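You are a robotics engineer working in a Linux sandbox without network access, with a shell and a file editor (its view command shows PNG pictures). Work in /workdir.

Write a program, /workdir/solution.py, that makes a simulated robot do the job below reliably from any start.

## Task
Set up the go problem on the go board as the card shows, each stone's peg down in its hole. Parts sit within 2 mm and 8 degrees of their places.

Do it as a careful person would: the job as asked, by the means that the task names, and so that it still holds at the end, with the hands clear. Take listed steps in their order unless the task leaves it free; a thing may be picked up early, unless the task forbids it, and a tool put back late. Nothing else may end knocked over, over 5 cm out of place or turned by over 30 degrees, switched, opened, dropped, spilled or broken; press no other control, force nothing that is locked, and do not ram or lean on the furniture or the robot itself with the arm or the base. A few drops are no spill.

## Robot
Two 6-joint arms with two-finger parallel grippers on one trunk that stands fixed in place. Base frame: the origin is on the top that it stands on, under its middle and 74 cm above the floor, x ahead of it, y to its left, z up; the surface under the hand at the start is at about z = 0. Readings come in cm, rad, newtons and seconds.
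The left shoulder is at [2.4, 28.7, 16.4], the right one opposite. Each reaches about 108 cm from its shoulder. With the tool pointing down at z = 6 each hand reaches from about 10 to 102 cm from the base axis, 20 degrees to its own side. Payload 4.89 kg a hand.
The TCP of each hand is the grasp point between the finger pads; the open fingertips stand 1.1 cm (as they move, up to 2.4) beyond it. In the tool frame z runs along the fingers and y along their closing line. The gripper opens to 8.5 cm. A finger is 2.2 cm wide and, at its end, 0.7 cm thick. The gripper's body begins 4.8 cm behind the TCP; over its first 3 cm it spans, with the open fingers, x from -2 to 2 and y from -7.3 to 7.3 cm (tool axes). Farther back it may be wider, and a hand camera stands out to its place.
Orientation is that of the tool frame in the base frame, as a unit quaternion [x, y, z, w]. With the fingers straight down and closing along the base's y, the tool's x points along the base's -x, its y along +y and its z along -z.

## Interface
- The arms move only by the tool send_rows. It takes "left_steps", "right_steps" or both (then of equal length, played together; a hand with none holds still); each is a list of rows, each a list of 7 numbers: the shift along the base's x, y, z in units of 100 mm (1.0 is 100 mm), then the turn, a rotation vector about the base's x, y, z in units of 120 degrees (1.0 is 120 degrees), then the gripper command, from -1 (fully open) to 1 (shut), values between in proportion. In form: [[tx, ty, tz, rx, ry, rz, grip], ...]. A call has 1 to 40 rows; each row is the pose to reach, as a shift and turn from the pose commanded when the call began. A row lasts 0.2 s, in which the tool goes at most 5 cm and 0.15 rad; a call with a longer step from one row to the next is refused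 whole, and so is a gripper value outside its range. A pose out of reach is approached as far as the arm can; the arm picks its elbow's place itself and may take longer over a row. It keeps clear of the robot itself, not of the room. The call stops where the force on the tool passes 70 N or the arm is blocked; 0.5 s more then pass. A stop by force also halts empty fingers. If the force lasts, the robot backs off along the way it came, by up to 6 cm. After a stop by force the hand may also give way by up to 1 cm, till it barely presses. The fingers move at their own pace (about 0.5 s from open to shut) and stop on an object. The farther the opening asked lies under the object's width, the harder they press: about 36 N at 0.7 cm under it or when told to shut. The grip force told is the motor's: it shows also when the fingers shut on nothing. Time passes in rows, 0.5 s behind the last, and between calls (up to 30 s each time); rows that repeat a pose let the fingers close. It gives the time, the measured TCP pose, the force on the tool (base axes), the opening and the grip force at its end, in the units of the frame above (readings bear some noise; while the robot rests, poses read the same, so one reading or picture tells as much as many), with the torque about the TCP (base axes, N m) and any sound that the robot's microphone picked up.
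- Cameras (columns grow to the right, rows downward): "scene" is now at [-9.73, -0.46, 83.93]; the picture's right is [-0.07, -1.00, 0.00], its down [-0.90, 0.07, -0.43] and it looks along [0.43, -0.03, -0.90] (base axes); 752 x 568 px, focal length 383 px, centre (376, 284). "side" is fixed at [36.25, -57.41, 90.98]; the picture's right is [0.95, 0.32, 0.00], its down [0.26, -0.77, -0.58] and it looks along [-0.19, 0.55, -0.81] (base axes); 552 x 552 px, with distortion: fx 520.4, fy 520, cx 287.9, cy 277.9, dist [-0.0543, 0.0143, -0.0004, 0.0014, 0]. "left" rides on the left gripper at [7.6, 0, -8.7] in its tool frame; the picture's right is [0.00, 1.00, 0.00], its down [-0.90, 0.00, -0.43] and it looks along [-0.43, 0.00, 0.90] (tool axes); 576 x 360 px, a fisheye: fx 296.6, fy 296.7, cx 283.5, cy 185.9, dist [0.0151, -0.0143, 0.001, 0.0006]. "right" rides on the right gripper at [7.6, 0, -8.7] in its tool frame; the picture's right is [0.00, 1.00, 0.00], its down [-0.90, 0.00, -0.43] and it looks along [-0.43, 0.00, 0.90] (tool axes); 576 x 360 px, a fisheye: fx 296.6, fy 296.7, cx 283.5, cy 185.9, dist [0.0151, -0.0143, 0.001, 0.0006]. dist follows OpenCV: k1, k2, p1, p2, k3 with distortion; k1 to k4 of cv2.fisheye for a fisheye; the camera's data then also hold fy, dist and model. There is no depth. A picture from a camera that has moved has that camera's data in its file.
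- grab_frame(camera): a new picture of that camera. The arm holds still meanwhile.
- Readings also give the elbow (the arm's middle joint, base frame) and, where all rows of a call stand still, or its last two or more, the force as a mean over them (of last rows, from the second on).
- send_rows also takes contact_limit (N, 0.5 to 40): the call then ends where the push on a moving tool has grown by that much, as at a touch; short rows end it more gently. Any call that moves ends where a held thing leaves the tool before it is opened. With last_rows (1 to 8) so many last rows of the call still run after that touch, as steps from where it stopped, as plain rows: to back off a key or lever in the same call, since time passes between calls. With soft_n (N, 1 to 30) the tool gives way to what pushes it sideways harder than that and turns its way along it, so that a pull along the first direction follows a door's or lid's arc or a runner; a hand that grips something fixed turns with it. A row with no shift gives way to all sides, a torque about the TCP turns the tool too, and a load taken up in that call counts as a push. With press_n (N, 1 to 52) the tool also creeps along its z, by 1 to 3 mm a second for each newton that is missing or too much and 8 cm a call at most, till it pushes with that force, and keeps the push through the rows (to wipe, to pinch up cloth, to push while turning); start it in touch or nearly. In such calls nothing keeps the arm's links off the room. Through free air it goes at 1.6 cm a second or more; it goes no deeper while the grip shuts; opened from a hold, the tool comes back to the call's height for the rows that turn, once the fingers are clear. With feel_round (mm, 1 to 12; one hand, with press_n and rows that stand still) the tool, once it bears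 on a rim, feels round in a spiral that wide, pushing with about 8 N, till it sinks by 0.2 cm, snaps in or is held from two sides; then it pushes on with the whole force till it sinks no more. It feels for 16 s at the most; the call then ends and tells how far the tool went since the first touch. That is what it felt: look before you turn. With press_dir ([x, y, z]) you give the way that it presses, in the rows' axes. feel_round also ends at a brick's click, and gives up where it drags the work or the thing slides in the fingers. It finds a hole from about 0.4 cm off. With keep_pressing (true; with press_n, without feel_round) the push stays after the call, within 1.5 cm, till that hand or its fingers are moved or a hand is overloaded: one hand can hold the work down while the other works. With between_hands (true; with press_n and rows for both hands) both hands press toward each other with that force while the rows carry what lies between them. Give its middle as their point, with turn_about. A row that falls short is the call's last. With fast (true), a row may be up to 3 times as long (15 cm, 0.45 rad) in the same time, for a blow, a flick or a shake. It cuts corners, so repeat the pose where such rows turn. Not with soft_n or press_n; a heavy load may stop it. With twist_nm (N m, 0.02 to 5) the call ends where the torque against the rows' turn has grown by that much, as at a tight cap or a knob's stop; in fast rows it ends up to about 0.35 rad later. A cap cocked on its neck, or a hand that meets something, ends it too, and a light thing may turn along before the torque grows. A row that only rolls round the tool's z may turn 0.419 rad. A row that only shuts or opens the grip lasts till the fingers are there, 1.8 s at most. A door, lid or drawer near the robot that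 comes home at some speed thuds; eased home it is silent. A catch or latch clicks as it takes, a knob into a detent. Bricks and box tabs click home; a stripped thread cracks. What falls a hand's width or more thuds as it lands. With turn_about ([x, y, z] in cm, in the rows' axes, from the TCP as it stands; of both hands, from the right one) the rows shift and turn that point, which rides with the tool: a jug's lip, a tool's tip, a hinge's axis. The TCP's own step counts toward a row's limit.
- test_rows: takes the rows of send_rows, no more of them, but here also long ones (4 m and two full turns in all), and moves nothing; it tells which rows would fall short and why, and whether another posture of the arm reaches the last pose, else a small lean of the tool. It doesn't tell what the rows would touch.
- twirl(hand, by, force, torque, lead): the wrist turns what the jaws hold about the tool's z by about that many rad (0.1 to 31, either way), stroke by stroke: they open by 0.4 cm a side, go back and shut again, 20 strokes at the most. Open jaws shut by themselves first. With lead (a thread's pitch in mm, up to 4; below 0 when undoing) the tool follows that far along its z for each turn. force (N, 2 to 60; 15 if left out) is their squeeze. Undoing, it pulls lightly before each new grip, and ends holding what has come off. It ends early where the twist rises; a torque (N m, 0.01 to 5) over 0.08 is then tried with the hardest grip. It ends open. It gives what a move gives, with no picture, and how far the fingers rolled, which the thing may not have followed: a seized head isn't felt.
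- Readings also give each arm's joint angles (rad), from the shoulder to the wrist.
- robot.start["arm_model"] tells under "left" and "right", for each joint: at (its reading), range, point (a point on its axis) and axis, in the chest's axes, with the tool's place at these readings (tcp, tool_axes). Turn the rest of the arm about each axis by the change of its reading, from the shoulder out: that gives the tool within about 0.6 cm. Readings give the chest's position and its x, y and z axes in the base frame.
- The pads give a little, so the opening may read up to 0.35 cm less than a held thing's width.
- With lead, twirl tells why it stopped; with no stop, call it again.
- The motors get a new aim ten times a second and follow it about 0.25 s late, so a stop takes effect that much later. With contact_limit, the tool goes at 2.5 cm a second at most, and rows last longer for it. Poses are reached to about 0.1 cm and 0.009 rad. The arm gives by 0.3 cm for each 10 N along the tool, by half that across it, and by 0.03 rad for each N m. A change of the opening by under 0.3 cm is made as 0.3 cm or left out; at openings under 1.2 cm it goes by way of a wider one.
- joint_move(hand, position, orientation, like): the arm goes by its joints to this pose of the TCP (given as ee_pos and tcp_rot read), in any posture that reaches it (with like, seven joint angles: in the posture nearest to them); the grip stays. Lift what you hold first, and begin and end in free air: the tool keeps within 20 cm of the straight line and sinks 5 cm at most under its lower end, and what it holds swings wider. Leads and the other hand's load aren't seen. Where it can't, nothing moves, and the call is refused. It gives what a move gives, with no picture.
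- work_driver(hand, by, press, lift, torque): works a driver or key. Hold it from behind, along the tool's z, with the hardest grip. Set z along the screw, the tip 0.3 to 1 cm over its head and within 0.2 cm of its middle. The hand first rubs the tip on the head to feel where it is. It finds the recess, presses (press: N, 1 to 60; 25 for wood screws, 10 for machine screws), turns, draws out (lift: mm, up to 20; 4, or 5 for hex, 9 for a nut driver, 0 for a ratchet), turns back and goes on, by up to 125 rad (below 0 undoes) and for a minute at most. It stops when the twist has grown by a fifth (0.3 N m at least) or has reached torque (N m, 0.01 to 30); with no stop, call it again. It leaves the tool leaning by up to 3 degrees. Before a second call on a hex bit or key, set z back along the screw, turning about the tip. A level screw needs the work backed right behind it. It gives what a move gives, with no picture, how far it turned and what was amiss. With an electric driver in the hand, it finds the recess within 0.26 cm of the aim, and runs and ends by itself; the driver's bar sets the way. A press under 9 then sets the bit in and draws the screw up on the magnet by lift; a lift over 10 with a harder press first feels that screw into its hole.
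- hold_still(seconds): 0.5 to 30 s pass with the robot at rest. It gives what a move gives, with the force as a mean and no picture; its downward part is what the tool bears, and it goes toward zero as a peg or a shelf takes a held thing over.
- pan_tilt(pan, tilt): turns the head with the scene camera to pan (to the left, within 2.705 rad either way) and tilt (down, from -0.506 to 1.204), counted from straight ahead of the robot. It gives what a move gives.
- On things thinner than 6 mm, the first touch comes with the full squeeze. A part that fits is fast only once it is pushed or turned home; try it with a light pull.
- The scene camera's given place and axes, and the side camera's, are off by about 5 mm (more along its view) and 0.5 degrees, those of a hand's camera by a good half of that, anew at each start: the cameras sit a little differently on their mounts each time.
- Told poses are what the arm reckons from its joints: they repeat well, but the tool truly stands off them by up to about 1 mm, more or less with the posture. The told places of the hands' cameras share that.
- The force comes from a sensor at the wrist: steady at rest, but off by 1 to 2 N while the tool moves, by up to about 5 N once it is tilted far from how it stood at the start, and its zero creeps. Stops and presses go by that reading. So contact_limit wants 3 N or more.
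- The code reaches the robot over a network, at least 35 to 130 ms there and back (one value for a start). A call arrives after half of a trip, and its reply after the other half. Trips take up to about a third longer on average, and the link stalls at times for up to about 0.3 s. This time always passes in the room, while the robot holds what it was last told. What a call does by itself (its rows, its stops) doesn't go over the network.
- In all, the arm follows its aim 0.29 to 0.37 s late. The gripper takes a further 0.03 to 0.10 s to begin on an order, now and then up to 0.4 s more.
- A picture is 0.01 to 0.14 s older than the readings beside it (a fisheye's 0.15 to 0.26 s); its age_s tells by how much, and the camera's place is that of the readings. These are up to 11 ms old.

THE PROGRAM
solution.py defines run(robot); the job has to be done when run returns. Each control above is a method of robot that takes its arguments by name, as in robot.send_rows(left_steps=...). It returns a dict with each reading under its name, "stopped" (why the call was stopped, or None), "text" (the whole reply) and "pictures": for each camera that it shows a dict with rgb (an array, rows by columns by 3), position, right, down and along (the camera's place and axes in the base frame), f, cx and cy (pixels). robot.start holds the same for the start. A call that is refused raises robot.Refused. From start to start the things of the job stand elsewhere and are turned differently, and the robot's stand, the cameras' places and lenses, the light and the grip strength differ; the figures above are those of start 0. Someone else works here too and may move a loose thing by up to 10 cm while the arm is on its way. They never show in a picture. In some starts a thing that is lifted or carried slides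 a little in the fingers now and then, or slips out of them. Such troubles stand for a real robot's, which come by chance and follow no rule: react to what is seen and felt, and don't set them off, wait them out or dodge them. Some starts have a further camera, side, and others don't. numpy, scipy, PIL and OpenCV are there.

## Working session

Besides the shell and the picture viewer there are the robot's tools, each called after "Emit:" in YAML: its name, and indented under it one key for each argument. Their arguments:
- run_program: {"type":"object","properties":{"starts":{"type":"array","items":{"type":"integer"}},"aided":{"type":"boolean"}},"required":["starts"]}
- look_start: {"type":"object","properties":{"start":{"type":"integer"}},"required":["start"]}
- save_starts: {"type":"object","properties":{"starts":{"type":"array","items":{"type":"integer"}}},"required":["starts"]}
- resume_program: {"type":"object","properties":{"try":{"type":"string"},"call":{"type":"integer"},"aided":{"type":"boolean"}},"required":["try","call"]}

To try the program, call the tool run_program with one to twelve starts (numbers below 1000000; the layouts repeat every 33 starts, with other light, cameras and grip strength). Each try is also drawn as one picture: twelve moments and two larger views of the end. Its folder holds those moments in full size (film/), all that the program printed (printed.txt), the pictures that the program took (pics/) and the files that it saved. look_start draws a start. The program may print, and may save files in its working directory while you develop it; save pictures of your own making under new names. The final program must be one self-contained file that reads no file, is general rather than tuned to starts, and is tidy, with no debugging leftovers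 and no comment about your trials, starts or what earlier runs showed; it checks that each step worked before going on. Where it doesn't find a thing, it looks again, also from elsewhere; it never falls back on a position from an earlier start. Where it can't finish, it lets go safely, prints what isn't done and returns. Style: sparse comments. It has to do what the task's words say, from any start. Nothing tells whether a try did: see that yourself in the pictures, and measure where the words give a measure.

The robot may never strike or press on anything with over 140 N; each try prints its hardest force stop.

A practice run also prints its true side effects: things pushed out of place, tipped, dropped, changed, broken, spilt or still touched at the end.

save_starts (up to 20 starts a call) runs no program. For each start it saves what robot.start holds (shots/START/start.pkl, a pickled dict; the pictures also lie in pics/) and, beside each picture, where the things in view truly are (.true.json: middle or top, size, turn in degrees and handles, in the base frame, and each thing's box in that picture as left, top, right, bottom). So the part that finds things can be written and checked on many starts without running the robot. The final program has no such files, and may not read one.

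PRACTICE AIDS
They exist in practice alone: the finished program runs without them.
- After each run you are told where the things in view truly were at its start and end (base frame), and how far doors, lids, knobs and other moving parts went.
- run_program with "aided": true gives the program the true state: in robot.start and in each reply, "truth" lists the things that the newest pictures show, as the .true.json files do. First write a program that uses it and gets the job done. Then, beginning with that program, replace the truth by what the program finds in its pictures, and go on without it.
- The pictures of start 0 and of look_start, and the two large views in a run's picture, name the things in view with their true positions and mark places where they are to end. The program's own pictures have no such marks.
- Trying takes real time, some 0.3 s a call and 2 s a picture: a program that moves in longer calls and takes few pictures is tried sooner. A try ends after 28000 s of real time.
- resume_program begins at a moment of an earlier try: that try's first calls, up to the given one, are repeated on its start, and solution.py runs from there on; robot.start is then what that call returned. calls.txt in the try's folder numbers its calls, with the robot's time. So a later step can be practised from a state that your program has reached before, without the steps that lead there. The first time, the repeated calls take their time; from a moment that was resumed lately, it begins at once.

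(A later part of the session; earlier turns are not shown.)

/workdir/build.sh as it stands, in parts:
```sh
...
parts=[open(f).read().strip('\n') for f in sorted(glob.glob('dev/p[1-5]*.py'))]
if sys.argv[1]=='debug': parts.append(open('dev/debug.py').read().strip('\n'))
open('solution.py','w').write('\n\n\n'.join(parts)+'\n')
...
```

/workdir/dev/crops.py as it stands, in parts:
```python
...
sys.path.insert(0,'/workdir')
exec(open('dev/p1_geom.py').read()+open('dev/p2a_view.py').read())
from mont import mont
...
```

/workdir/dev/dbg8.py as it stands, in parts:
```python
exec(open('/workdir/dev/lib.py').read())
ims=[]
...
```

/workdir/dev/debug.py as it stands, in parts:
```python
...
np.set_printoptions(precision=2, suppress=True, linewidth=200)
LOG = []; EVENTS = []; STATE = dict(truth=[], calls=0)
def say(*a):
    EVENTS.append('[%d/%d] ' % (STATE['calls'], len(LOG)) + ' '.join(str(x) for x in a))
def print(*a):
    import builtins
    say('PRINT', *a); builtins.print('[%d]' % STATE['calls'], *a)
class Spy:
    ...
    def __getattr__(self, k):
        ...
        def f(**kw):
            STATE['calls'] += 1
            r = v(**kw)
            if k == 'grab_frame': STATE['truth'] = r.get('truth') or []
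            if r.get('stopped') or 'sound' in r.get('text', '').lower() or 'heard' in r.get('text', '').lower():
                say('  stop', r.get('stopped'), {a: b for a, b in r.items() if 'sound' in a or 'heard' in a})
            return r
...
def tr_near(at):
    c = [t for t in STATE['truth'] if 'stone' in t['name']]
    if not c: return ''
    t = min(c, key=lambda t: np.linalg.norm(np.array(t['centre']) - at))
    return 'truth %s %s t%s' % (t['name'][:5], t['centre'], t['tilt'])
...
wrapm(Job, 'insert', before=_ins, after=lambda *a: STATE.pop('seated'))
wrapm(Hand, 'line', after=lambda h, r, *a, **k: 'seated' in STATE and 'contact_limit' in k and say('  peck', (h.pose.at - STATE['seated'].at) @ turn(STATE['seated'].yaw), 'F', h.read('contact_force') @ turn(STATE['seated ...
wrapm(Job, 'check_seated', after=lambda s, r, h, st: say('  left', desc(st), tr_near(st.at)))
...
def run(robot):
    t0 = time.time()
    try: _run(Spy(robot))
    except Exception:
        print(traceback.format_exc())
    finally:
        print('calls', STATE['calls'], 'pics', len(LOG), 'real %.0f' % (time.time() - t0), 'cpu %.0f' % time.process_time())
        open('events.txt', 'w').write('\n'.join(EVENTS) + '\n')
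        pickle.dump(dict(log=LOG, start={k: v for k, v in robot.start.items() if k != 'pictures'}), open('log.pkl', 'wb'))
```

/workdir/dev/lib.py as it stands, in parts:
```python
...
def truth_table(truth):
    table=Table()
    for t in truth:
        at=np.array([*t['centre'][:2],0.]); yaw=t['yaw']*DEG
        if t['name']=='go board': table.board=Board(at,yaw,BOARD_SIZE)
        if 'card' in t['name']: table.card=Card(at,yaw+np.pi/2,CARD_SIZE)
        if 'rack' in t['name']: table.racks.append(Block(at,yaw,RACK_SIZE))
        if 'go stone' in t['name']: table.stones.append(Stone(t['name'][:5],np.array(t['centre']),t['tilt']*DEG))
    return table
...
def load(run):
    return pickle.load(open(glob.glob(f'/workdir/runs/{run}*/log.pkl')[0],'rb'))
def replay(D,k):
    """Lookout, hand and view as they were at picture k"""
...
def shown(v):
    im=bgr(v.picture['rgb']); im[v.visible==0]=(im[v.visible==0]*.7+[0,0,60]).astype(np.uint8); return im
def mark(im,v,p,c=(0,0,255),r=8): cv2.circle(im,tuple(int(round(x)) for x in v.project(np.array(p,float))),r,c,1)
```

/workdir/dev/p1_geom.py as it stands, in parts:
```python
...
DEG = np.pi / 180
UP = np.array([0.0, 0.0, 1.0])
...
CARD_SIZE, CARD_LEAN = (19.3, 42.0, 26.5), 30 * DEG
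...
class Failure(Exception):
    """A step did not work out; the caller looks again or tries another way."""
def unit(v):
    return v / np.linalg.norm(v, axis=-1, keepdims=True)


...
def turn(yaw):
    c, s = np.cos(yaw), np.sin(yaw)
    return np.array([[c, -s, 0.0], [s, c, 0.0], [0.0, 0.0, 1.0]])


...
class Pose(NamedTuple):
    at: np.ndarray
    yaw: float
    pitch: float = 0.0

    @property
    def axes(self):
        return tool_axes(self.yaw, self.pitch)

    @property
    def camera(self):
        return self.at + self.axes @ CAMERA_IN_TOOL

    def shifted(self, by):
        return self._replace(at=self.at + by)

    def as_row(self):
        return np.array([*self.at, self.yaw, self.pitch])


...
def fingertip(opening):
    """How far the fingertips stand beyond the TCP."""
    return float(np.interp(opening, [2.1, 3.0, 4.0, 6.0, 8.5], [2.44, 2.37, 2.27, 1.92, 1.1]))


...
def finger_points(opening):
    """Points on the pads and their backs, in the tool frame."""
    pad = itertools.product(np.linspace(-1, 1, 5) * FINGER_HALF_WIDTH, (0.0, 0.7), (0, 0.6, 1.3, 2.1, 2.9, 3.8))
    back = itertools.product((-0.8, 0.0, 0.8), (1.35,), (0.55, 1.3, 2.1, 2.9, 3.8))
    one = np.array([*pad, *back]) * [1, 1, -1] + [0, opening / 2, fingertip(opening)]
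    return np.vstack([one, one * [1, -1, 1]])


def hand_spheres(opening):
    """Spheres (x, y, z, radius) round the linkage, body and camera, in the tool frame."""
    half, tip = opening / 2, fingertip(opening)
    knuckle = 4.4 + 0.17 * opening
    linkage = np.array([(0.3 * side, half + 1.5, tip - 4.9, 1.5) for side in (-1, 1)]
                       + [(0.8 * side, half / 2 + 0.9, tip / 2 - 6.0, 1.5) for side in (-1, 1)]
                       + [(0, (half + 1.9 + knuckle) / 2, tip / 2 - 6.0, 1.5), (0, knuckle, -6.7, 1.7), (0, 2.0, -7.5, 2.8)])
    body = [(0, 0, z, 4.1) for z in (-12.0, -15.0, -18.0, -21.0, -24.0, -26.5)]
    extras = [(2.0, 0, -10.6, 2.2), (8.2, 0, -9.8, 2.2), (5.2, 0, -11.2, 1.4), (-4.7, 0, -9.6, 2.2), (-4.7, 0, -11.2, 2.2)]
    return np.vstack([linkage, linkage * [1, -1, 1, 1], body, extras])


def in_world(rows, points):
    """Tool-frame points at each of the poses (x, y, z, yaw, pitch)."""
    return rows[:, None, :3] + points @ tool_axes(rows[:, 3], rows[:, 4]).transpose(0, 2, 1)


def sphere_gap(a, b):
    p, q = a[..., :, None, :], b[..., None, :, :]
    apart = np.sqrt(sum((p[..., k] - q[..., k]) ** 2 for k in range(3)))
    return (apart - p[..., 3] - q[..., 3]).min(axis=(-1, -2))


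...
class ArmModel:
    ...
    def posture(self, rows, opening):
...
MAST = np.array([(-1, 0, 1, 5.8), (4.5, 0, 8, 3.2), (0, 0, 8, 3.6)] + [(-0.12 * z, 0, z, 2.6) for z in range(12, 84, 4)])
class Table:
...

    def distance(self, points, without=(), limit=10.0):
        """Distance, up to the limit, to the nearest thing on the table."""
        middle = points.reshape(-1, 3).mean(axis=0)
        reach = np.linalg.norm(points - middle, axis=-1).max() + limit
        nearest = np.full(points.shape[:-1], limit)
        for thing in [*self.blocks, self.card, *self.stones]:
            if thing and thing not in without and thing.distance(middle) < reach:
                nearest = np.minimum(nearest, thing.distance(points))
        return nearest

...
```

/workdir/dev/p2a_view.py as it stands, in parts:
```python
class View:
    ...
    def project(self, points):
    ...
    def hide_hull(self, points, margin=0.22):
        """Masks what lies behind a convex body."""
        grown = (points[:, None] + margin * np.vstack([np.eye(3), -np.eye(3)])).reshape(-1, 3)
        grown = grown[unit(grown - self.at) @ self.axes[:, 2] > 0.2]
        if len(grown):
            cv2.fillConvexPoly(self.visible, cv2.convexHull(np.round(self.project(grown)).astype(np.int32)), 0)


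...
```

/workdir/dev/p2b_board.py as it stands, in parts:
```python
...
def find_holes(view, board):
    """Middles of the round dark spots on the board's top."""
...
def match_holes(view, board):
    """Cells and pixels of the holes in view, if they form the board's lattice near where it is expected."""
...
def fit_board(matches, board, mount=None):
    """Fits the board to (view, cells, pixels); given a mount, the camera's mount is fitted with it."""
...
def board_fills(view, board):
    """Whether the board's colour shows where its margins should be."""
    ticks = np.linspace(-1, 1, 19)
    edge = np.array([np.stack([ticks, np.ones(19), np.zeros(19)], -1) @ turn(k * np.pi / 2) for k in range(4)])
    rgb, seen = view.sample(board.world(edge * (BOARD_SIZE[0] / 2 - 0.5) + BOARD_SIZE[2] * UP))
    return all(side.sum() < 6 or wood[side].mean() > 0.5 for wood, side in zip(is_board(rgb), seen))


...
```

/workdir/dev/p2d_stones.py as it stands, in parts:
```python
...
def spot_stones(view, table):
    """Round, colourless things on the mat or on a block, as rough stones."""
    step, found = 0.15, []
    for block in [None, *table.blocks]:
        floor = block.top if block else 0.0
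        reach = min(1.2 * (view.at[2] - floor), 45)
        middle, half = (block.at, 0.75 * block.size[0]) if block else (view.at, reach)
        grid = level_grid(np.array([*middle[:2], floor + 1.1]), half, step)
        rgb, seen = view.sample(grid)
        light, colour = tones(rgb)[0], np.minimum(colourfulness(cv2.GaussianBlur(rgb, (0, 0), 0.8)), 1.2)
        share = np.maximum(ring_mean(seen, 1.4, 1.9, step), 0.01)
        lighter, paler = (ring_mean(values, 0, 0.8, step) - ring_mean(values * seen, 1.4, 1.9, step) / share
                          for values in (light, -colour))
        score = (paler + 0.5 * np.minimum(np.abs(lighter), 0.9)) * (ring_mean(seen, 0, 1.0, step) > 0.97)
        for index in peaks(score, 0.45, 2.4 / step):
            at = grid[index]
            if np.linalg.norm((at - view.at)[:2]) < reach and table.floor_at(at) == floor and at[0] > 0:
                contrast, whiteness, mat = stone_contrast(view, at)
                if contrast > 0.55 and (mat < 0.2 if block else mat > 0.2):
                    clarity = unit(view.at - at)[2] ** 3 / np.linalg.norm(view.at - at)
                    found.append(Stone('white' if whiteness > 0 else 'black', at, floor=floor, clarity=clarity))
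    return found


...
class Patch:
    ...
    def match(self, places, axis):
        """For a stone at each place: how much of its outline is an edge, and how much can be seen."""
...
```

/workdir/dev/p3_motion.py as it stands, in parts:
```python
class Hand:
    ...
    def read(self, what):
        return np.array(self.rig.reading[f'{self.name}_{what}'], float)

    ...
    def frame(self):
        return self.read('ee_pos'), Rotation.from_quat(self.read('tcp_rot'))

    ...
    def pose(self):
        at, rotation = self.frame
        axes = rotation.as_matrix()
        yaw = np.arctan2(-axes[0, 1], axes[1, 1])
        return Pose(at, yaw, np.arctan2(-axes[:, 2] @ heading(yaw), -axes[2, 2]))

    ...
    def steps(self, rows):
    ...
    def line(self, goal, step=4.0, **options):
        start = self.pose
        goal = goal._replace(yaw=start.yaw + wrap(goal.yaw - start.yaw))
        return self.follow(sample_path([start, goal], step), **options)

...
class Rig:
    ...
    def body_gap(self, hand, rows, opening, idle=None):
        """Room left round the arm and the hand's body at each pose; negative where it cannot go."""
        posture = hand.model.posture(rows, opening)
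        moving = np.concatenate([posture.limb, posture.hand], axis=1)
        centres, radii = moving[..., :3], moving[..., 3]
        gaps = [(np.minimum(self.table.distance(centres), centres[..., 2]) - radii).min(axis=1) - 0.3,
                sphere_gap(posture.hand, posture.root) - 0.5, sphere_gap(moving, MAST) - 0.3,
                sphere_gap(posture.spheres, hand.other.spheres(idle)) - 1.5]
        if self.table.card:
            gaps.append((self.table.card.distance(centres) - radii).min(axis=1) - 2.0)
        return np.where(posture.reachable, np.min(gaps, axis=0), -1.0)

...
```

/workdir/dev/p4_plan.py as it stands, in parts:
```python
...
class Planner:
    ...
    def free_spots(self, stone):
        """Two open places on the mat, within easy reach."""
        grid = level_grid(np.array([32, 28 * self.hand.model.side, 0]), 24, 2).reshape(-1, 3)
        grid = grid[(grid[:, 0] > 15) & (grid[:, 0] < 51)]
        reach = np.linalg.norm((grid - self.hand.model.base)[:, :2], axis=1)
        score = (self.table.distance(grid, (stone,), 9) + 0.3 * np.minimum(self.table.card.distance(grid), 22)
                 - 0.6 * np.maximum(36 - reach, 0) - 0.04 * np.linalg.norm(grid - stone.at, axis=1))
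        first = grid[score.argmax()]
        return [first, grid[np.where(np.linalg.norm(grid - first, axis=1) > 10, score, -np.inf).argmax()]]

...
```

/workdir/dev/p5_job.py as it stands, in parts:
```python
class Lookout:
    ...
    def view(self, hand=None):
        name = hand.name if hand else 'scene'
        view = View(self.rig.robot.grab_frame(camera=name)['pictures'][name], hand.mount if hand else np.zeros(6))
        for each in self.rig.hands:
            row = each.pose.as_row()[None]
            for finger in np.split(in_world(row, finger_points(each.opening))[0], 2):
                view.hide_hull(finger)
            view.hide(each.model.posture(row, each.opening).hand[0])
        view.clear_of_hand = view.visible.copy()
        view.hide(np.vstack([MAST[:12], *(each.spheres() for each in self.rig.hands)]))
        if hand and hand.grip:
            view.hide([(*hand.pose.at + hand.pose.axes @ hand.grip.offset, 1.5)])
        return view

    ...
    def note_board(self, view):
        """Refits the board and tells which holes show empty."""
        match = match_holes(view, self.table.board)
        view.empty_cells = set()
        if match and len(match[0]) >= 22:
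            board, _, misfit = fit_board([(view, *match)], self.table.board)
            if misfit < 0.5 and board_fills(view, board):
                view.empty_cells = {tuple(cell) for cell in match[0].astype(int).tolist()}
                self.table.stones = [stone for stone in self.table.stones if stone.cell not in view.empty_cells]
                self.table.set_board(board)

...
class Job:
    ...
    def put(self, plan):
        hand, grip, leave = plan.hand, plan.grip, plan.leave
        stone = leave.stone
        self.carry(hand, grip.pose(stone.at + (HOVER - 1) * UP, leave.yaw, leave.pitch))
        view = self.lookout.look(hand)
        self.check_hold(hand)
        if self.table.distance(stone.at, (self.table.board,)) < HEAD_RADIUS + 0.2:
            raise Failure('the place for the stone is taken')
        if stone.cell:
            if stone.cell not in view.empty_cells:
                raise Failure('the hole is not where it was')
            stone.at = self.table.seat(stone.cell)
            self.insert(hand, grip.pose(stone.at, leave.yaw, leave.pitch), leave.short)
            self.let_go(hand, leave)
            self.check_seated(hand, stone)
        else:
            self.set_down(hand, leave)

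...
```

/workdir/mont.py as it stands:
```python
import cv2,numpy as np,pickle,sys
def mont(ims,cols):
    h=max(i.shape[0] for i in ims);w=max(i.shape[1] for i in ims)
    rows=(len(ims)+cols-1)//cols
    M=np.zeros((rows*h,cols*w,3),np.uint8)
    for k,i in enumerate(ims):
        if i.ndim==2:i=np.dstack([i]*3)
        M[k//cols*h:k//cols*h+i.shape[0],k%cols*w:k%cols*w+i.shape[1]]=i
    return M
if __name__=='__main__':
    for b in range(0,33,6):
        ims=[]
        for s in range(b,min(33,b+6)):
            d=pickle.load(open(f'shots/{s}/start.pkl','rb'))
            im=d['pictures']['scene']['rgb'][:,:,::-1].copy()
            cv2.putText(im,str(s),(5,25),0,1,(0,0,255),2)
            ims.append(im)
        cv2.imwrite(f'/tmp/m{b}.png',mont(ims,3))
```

View /tmp/a.png

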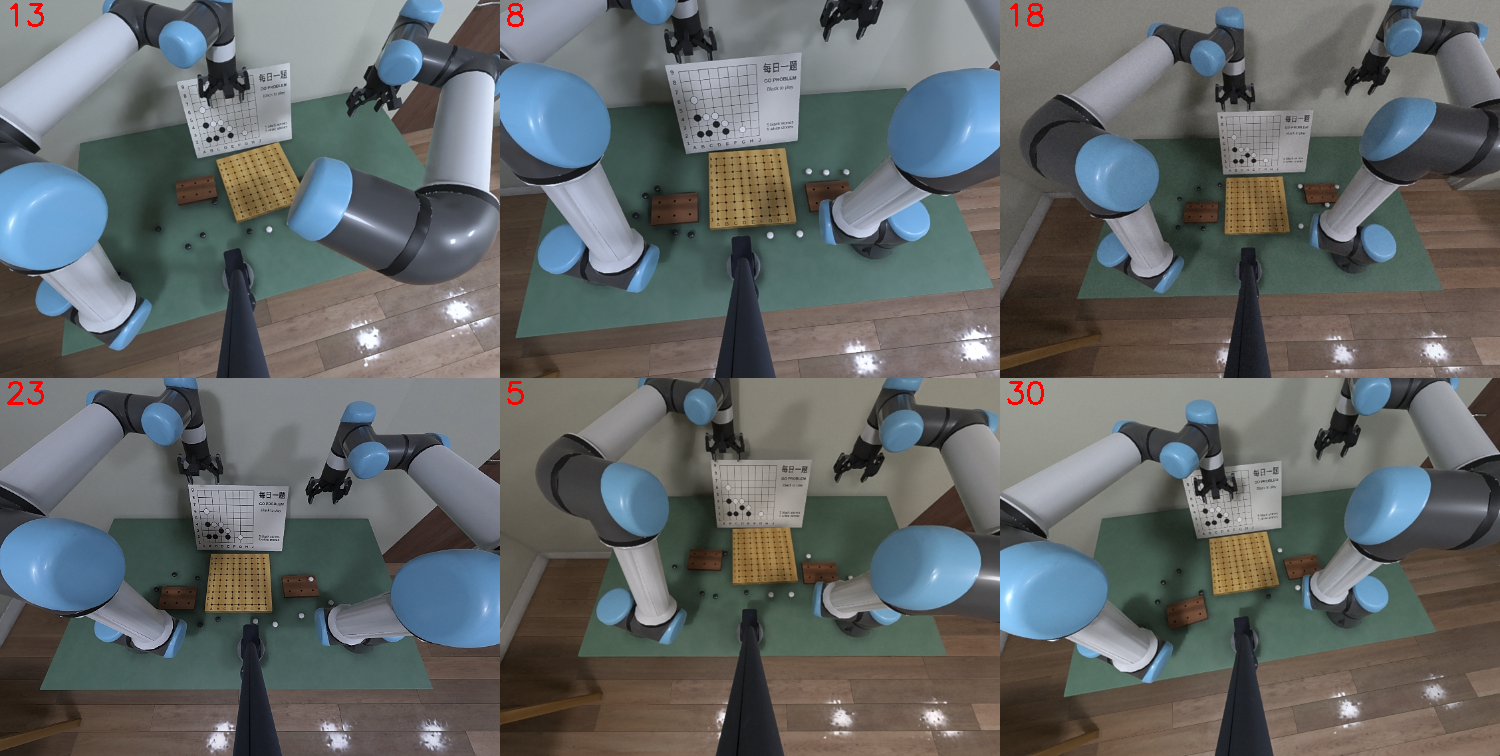

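```bash
cd /workdir; python3 - <<'E'
import re
p='dev/p1_geom.py'; s=open(p).read()
s=s.replace('''def hand_spheres(opening):''','''def linkage_points(opening):
    """Corners of the linkage behind each finger, in the tool frame."""
    half, tip = opening / 2, fingertip(opening)
    corners = [(1.1, half, tip - 3.8), (1.9, half + 2.4, tip - 5.2), (2.0, 6.6, -6.5), (2.0, 0.5, -6.5), (1.6, half, tip - 5.0)]
    one = np.vstack([corners, np.multiply(corners, [-1, 1, 1])])
    return np.vstack([one, one * [1, -1, 1]])


def hand_spheres(opening):''')
open(p,'w').write(s)
p='dev/p5_job.py'; s=open(p).read()
s=s.replace('''            for finger in np.split(in_world(row, finger_points(each.opening))[0], 2):
                view.hide_hull(finger)
''','''            for points in (finger_points(each.opening), linkage_points(each.opening)):
                for side in np.split(in_world(row, points)[0], 2):
                    view.hide_hull(side)
''')
open(p,'w').write(s)
E
cat > dev/dbg9.py <<'E'
exec(open('/workdir/dev/lib.py').read())
D=load('010'); ims=[]
for k in (7,20,22,64):
    lo,h,v=replay(D,k); im=shown(v); print(k,D['log'][k]['tag'],h.opening,h.pose)
    for p in find_holes(v,lo.table.board): mark(im,v,p,(0,255,0),3)
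    if h.grip: mark(im,v,[*(h.pose.at+h.pose.axes@h.grip.offset)[:2],2.8])
    ims.append(cv2.resize(im,None,fx=1.3,fy=1.3))
cv2.imwrite('/tmp/a.png',mont(ims,2))
E
python3 dev/dbg9.py
```

```text
7 sweep 8.53 Pose(at=array([12.21, 18.59, 22.57]), yaw=np.float64(1.8299654113068269), pitch=np.float64(0.2634044033334081))
20 measure 3.23 Pose(at=array([ 36.14, -22.82,   8.39]), yaw=np.float64(2.094374296287522), pitch=np.float64(-0.0024641329159772792))
22 put 2.08 Pose(at=array([30.79,  3.84,  9.68]), yaw=np.float64(2.751113541661131), pitch=np.float64(0.0043120108036795255))
64 put 2.08 Pose(at=array([35.94,  6.87,  9.9 ]), yaw=np.float64(-0.7805389392840716), pitch=np.float64(-0.371624939763647))
```

View /tmp/a.png

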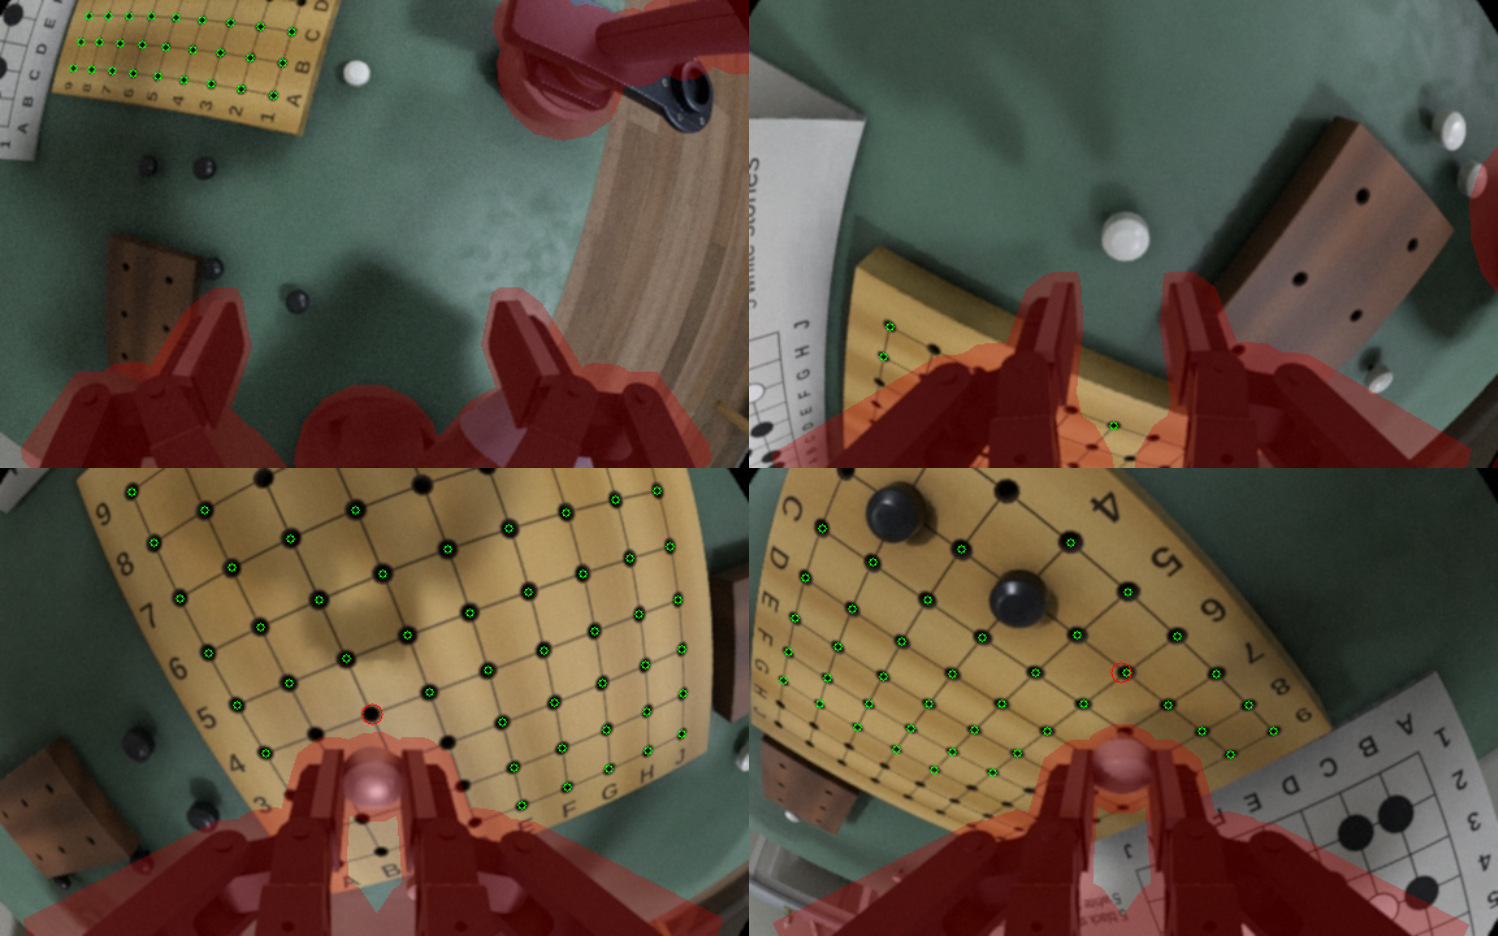

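```bash
cd /workdir; cat dev/dbg7.py; cat > dev/dbg9.py <<'E'
exec(open('/workdir/dev/lib.py').read())
D=load('010'); ims=[]
for k,l in enumerate(D['log']):
    if l['cam']=='scene': continue
    lo,h,v=replay(D,k)
    if not lo.table.card: continue
    v.hide_hull(lo.table.card.face_points,0.6)
    if l['tag']=='put':
        m=match_holes(v,lo.table.board)
        if m:
            b,_,mis=fit_board([(v,*m)],lo.table.board); print(k,len(m[0]),b.at,round(b.yaw/DEG,2),round(mis,2),board_fills(v,b),round(h.pose.pitch/DEG))
        else: print(k,'none')
    tr=np.array([t['centre'] for t in l['truth'] if 'go stone' in t['name']]).reshape(-1,3)
    for s in spot_stones(v,lo.table):
        ray=unit(v.at-s.at)
        d=np.linalg.norm(np.cross(tr-s.at,ray),axis=1).min() if len(tr) else 9
        far=np.linalg.norm((tr-s.at)[:,:2],axis=1).min() if len(tr) else 9
        if far>1.2:
            print('   ghost',k,l['tag'],s.colour,s.at,'offray %.1f far %.1f'%(d,far),'elev %.2f'%ray[2])
            im=shown(v); mark(im,v,s.at,r=12); x,y=v.project(s.at).astype(int); im=cv2.copyMakeBorder(im,60,60,60,60,0)[y:y+120,x:x+120]; im=cv2.resize(im,None,fx=1.5,fy=1.5); cv2.putText(im,str(k),(3,15),0,.5,(0,255,255),1); ims.append(im)
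cv2.imwrite('/tmp/a.png',mont(ims,8))
E
time python3 dev/dbg9.py
```

```text
exec(open('/workdir/dev/lib.py').read())
D=load('010'); ims=[]
for k in (22,33,39,28):
    lo,h,v=replay(D,k); im=shown(v)
    for p in find_holes(v,lo.table.board): mark(im,v,p,(255,0,0))
    ims.append(im)
seen=[]
for k in range(19,135):
    lo,h,v=replay(D,k); v.hide_hull(lo.table.card.face_points,.6)
    tr=[np.array(t['centre']) for t in D['log'][k]['truth'] if 'go stone' in t['name']]
    bad=[s for s in spot_stones(v,lo.table) if min([np.linalg.norm(s.at-t) for t in tr],default=9)>2]
    if bad:
        print(k,[(s.colour,s.at,np.round(stone_contrast(v,s.at),2)) for s in bad])
        im=shown(v)
        for s in bad: mark(im,v,s.at,(0,255,255),14)
        ims.append(im)
cv2.imwrite('/tmp/a.png',mont(ims[:12],3))
22 46 [33.64 -1.71  0.01] -89.89 0.1 True 0
28 43 [33.72 -1.74 -0.01] -89.58 0.13 True -14
33 30 [33.65 -1.78  0.03] -89.67 0.09 True 0
39 44 [33.69 -1.72 -0.  ] -89.59 0.08 True 0
45 22 [33.67 -1.76  0.02] -89.67 0.07 True 0
52 45 [33.63 -1.75  0.02] -89.89 0.12 True 7
58 38 [33.64 -1.74 -0.01] -89.65 0.08 True 7
64 39 [33.66 -1.74 -0.  ] -89.85 0.1 True -21
73 53 [33.67 -1.72  0.01] -89.89 0.11 True 0
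78 41 [33.66 -1.79  0.03] -89.72 0.12 True 0
87 35 [33.67 -1.73  0.03] -89.87 0.11 True 0
93 43 [33.64 -1.76 -0.01] -89.62 0.11 True 0
98 42 [33.62 -1.71 -0.03] -89.85 0.11 True 0
104 35 [33.68 -1.72 -0.02] -89.65 0.12 True 0
109 40 [33.62 -1.72 -0.  ] -89.86 0.11 True -14
   ghost 124 recover black [ 3.68 12.54  1.1 ] offray 17.4 far 18.8 elev 0.65
132 18 [33.65 -1.73 -0.  ] -89.85 0.05 True 1
141 29 [33.65 -1.75 -0.01] -89.62 0.09 True 1
147 34 [33.63 -1.73 -0.01] -89.62 0.15 True -13
152 33 [33.65 -1.75  0.01] -89.69 0.12 True -6
   ghost 156 recover black [  6.39 -11.27   1.1 ] offray 18.8 far 19.2 elev 0.71
188 34 [33.67 -1.73 -0.  ] -89.63 0.06 True 0
198 30 [33.66 -1.75  0.04] -89.87 0.08 True 0
203 43 [33.62 -1.74  0.01] -89.7 0.14 True 14
   ghost 207 recover black [  6.33 -12.8    1.1 ] offray 18.9 far 19.7 elev 0.66
   ghost 210 recover black [ 2.77 12.71  1.1 ] offray 20.1 far 23.3 elev 0.64
220 37 [33.65 -1.77  0.02] -89.7 0.13 True 0
226 35 [33.66 -1.75  0.01] -89.63 0.09 True 0
231 34 [33.67 -1.74  0.04] -89.67 0.1 True 0
238 32 [33.62 -1.72  0.  ] -89.88 0.09 True 0
   ghost 276 recover white [72.8 43.2  1.1] offray 45.6 far 51.6 elev 0.90
real	0m42.899s
user	0m42.201s
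sys	0m1.421s
```

View /tmp/a.png

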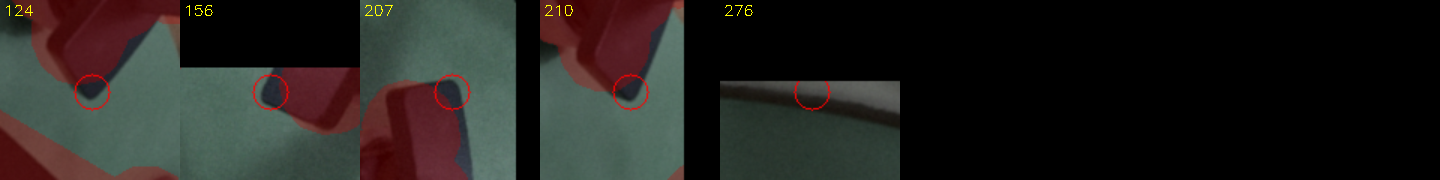

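```bash
cd /workdir; python3 - <<'E'
def sub(p,a,b):
    s=open(p).read(); assert s.count(a)==1,(p,a,s.count(a)); open(p,'w').write(s.replace(a,b))
sub('dev/p1_geom.py','''    def distance(self, points, without=(), limit=10.0):''','''    @property
    def wall(self):
        """The card stands at the far end of the table, so nothing goes beyond its back."""
        return self.card.at[0] + CARD_SIZE[0] / 2 if self.card else np.inf

    def distance(self, points, without=(), limit=10.0):''')
sub('dev/p3_motion.py','''sphere_gap(posture.hand, posture.root) - 0.5, sphere_gap(moving, MAST) - 0.3,''','''sphere_gap(posture.hand, posture.root) - 2.6, sphere_gap(moving, MAST) - 0.3,
                (self.table.wall - centres[..., 0] - radii).min(axis=1),''')
sub('dev/p2d_stones.py','''and at[0] > 0:''','''and 0 < at[0] < table.wall - 2:''')
sub('dev/p5_job.py','''np.vstack([MAST[:12], *''','''np.vstack([MAST[:12] + [0, 0, 0, 1.2], *''')
sub('dev/p5_job.py','''len(match[0]) >= 22''','''len(match[0]) >= 12''')
sub('dev/p5_job.py','''            if stone.cell not in view.empty_cells:
                raise Failure('the hole is not where it was')''','''            if not view.empty_cells:
                raise Failure('the board is not where it was')''')
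sub('dev/p4_plan.py','''grid[(grid[:, 0] > 15) & (grid[:, 0] < 51)]''','''grid[(grid[:, 0] > 15) & (grid[:, 0] < 49) & (np.abs(grid[:, 1]) < 45)]''')
sub('dev/debug.py','''            r = v(**kw)
''','''            t0 = time.time(); r = v(**kw)
            key = k + ('/limit' if 'contact_limit' in kw else '/press' if 'press_n' in kw else '')
            e = TIMES.setdefault(key, [0, 0, 0]); e[0] += 1; e[1] += time.time() - t0
            if 't' in r: e[2] += r['t'] - STATE.get('t', 0); STATE['t'] = r['t']
            if k == 'test_rows' and 'short' in r['text']: say('  refused', r['text'][:150])
''')
sub('dev/debug.py','LOG = [];','TIMES = {}; LOG = [];')
sub('dev/debug.py','''            if r.get('stopped') or 'sound' in r.get('text', '').lower() or 'heard' in r.get('text', '').lower():
                say('  stop', r.get('stopped'), {a: b for a, b in r.items() if 'sound' in a or 'heard' in a})''','''            sounds = {a: b for a, b in r.items() if 'sound' in a or 'heard' in a}
            if sounds or r.get('stopped') and 'as much as was asked' not in r['stopped']:
                say('  STOP', (r.get('stopped') or '')[:200], sounds)''')
sub('dev/debug.py','''        open('events.txt', 'w')''','''        say({k: np.round(v).astype(int).tolist() for k, v in TIMES.items()})
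        open('events.txt', 'w')''')
E
cat > dev/exp1.py <<'E'
class Done(BaseException): pass
N=[0]
def show(tag,hand,seated):
    say(tag,(hand.pose.at-seated.at)@turn(seated.yaw),'F',hand.read('contact_force')@turn(seated.yaw),'op %.2f'%hand.opening)
def state(self,hand,seated):
    hand.line(seated.shifted(2.0*UP))
    self.lookout.view(hand); at=hand.pose.at+hand.pose.axes@hand.grip.offset
    say('   held',at,tr_near(at))
def insert(self,hand,seated,short):
    N[0]+=1
    R=turn(seated.yaw); robot=self.rig.robot
    state(self,hand,seated)
    if N[0]==1:
        for off in ((0,0),(.1,0),(-.1,0),(0,.1),(0,-.1),(.2,0),(-.2,0),(0,.2),(0,-.2)):
            over=seated.shifted(R@(*off,0))
            hand.line(over.shifted(1.5*UP)); show('  above %s'%(off,),hand,seated)
            for lim in (3,8,14):
                st=hand.line(over.shifted(short*UP),step=0.15,contact_limit=lim); show('    lim %d %s'%(lim,bool(st)),hand,seated)
                if not st: break
            hand.line(hand.pose.shifted(1.0*UP))
        state(self,hand,seated)
    else:
        for off in ((0,0),(.15,0),(0,.3),(-.4,0)):
            over=seated.shifted(R@(*off,0))
            hand.line(over.shifted(1.5*UP))
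            st=hand.line(over.shifted(short*UP),step=0.15,contact_limit=3); show('  %s touch %s'%(off,bool(st)),hand,seated)
            t0=time.time(); t1=self.rig.reading['t']
            r=robot.send_rows(**hand.steps(hand.pose.as_row()[None]),press_n=9,feel_round=5,press_dir=[0,0,-1]); self.rig.reading=r; hand.aim=hand.frame
            show('    feel %.0f real %.1f sim'%(time.time()-t0,r['t']-t1),hand,seated); say('      ',r['text'][:420].replace('\n',' '))
            hand.line(hand.pose.shifted(1.5*UP))
            state(self,hand,seated)
    hand.line(seated.shifted(1.5*UP))
    hand.line(seated.shifted(short*UP),step=0.15,contact_limit=12); show('  last',hand,seated)
Job.insert=insert
_cs=Job.check_seated
def cs(self,h,s):
    _cs(self,h,s)
    if N[0]>=3: raise RuntimeError('enough')
Job.check_seated=cs
E
./build.sh debug; cat dev/exp1.py >> solution.py
```

```text
1671 solution.py
```

Emit:
run_program:
  starts: [0]
  aided: true

```text
start 0: the program ran to its end; ended at 385 s after 227 calls; force stops 0; side effects: none; picture: runs/012_start0/film.png
truly, at the start (base frame, cm): go board middle [33.7, -1.7, 1.4], turned -90.0 degrees; black go stone middle [33.5, 17.6, 1.1], turned -110.0 degrees; black go stone middle [24.7, 39.3, 1.1], turned -167.0 degrees; black go stone middle [27.5, 16.6, 1.1], turned 142.0 degrees; black go stone middle [16.7, 26.1, 1.1], turned -7.0 degrees; black go stone middle [25.0, 25.2, 1.1], turned 91.0 degrees; white go stone middle [24.5, -37.4, 1.1], turned -167.0 degrees; white go stone middle [36.2, -23.3, 1.1], turned -111.0 degrees; white go stone middle [20.5, -36.8, 1.1], turned -147.0 degrees; white go stone middle [14.8, -22.8, 1.1], turned 104.0 degrees; white go stone middle [16.5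, 5.9, 1.1], turned -83.0 degrees; go problem card middle [60.4, -1.2, 13.3], turned -91.0 degrees; stone rack middle [25.5, -26.0, 1.2], turned -90.0 degrees; stone rack middle [31.2, 32.3, 1.2], turned -89.0 degrees
truly, at the end (base frame, cm): go board middle [33.7, -2.0, 1.4], turned -90.0 degrees; black go stone middle [33.5, 17.6, 1.1], turned -110.0 degrees; black go stone middle [24.7, 39.3, 1.1], turned -167.0 degrees; black go stone middle [27.5, 16.6, 1.1], turned 142.0 degrees; black go stone middle [16.7, 26.1, 1.1], turned -7.0 degrees; black go stone middle [25.0, 25.2, 1.1], turned 91.0 degrees; white go stone middle [36.5, 6.4, 3.0], turned -32.0 degrees; white go stone middle [30.9, 3.6, 3.0], turned -75.0 degrees; white go stone middle [25.3, -7.6, 3.0], turned -107.0 degrees; white go stone middle [14.8, -22.8, 1.1], turned 104.0 degrees; white go stone middle [16.5, 5.9, 1.1], turned -83.0 degrees
[227] Not done: black on B2, black on B4, black on C2, black on D3, white on D4, black on E2, white on E3
[227] Traceback (most recent call last):
  File "solution.py", line 1664, in run
    try: _run(Spy(robot))
         ~~~~^^^^^^^^^^^^
  File "solution.py", line 1591, in run
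    job.work()
    ~~~~~~~~^^
  File "solution.py", line 1563, in work
    self.handle(stone)
    ~~~~~~~~~~~^^^^^^^
  File "solution.py", line 1442, in handle
    self.put(plan)
    ~~~~~~~~^^^^^^
  File "solution.py", line 1634, in new
    r = old(self, *a, **k)
  File "solution.py", line 1497, in put
    self.check_seated(hand, stone)
    ~~~~~~~~~~~~~~~~~^^^^^^^^^^^^^
  File "solution.py", line 1709, in cs
    if N[0]>=3: raise RuntimeError('enough')
                ^^^^^^^^^^^^^^^^^^^^^^^^^^^^
RuntimeError: enough

[227] calls 227 pics 46 real 1223 cpu 17
```

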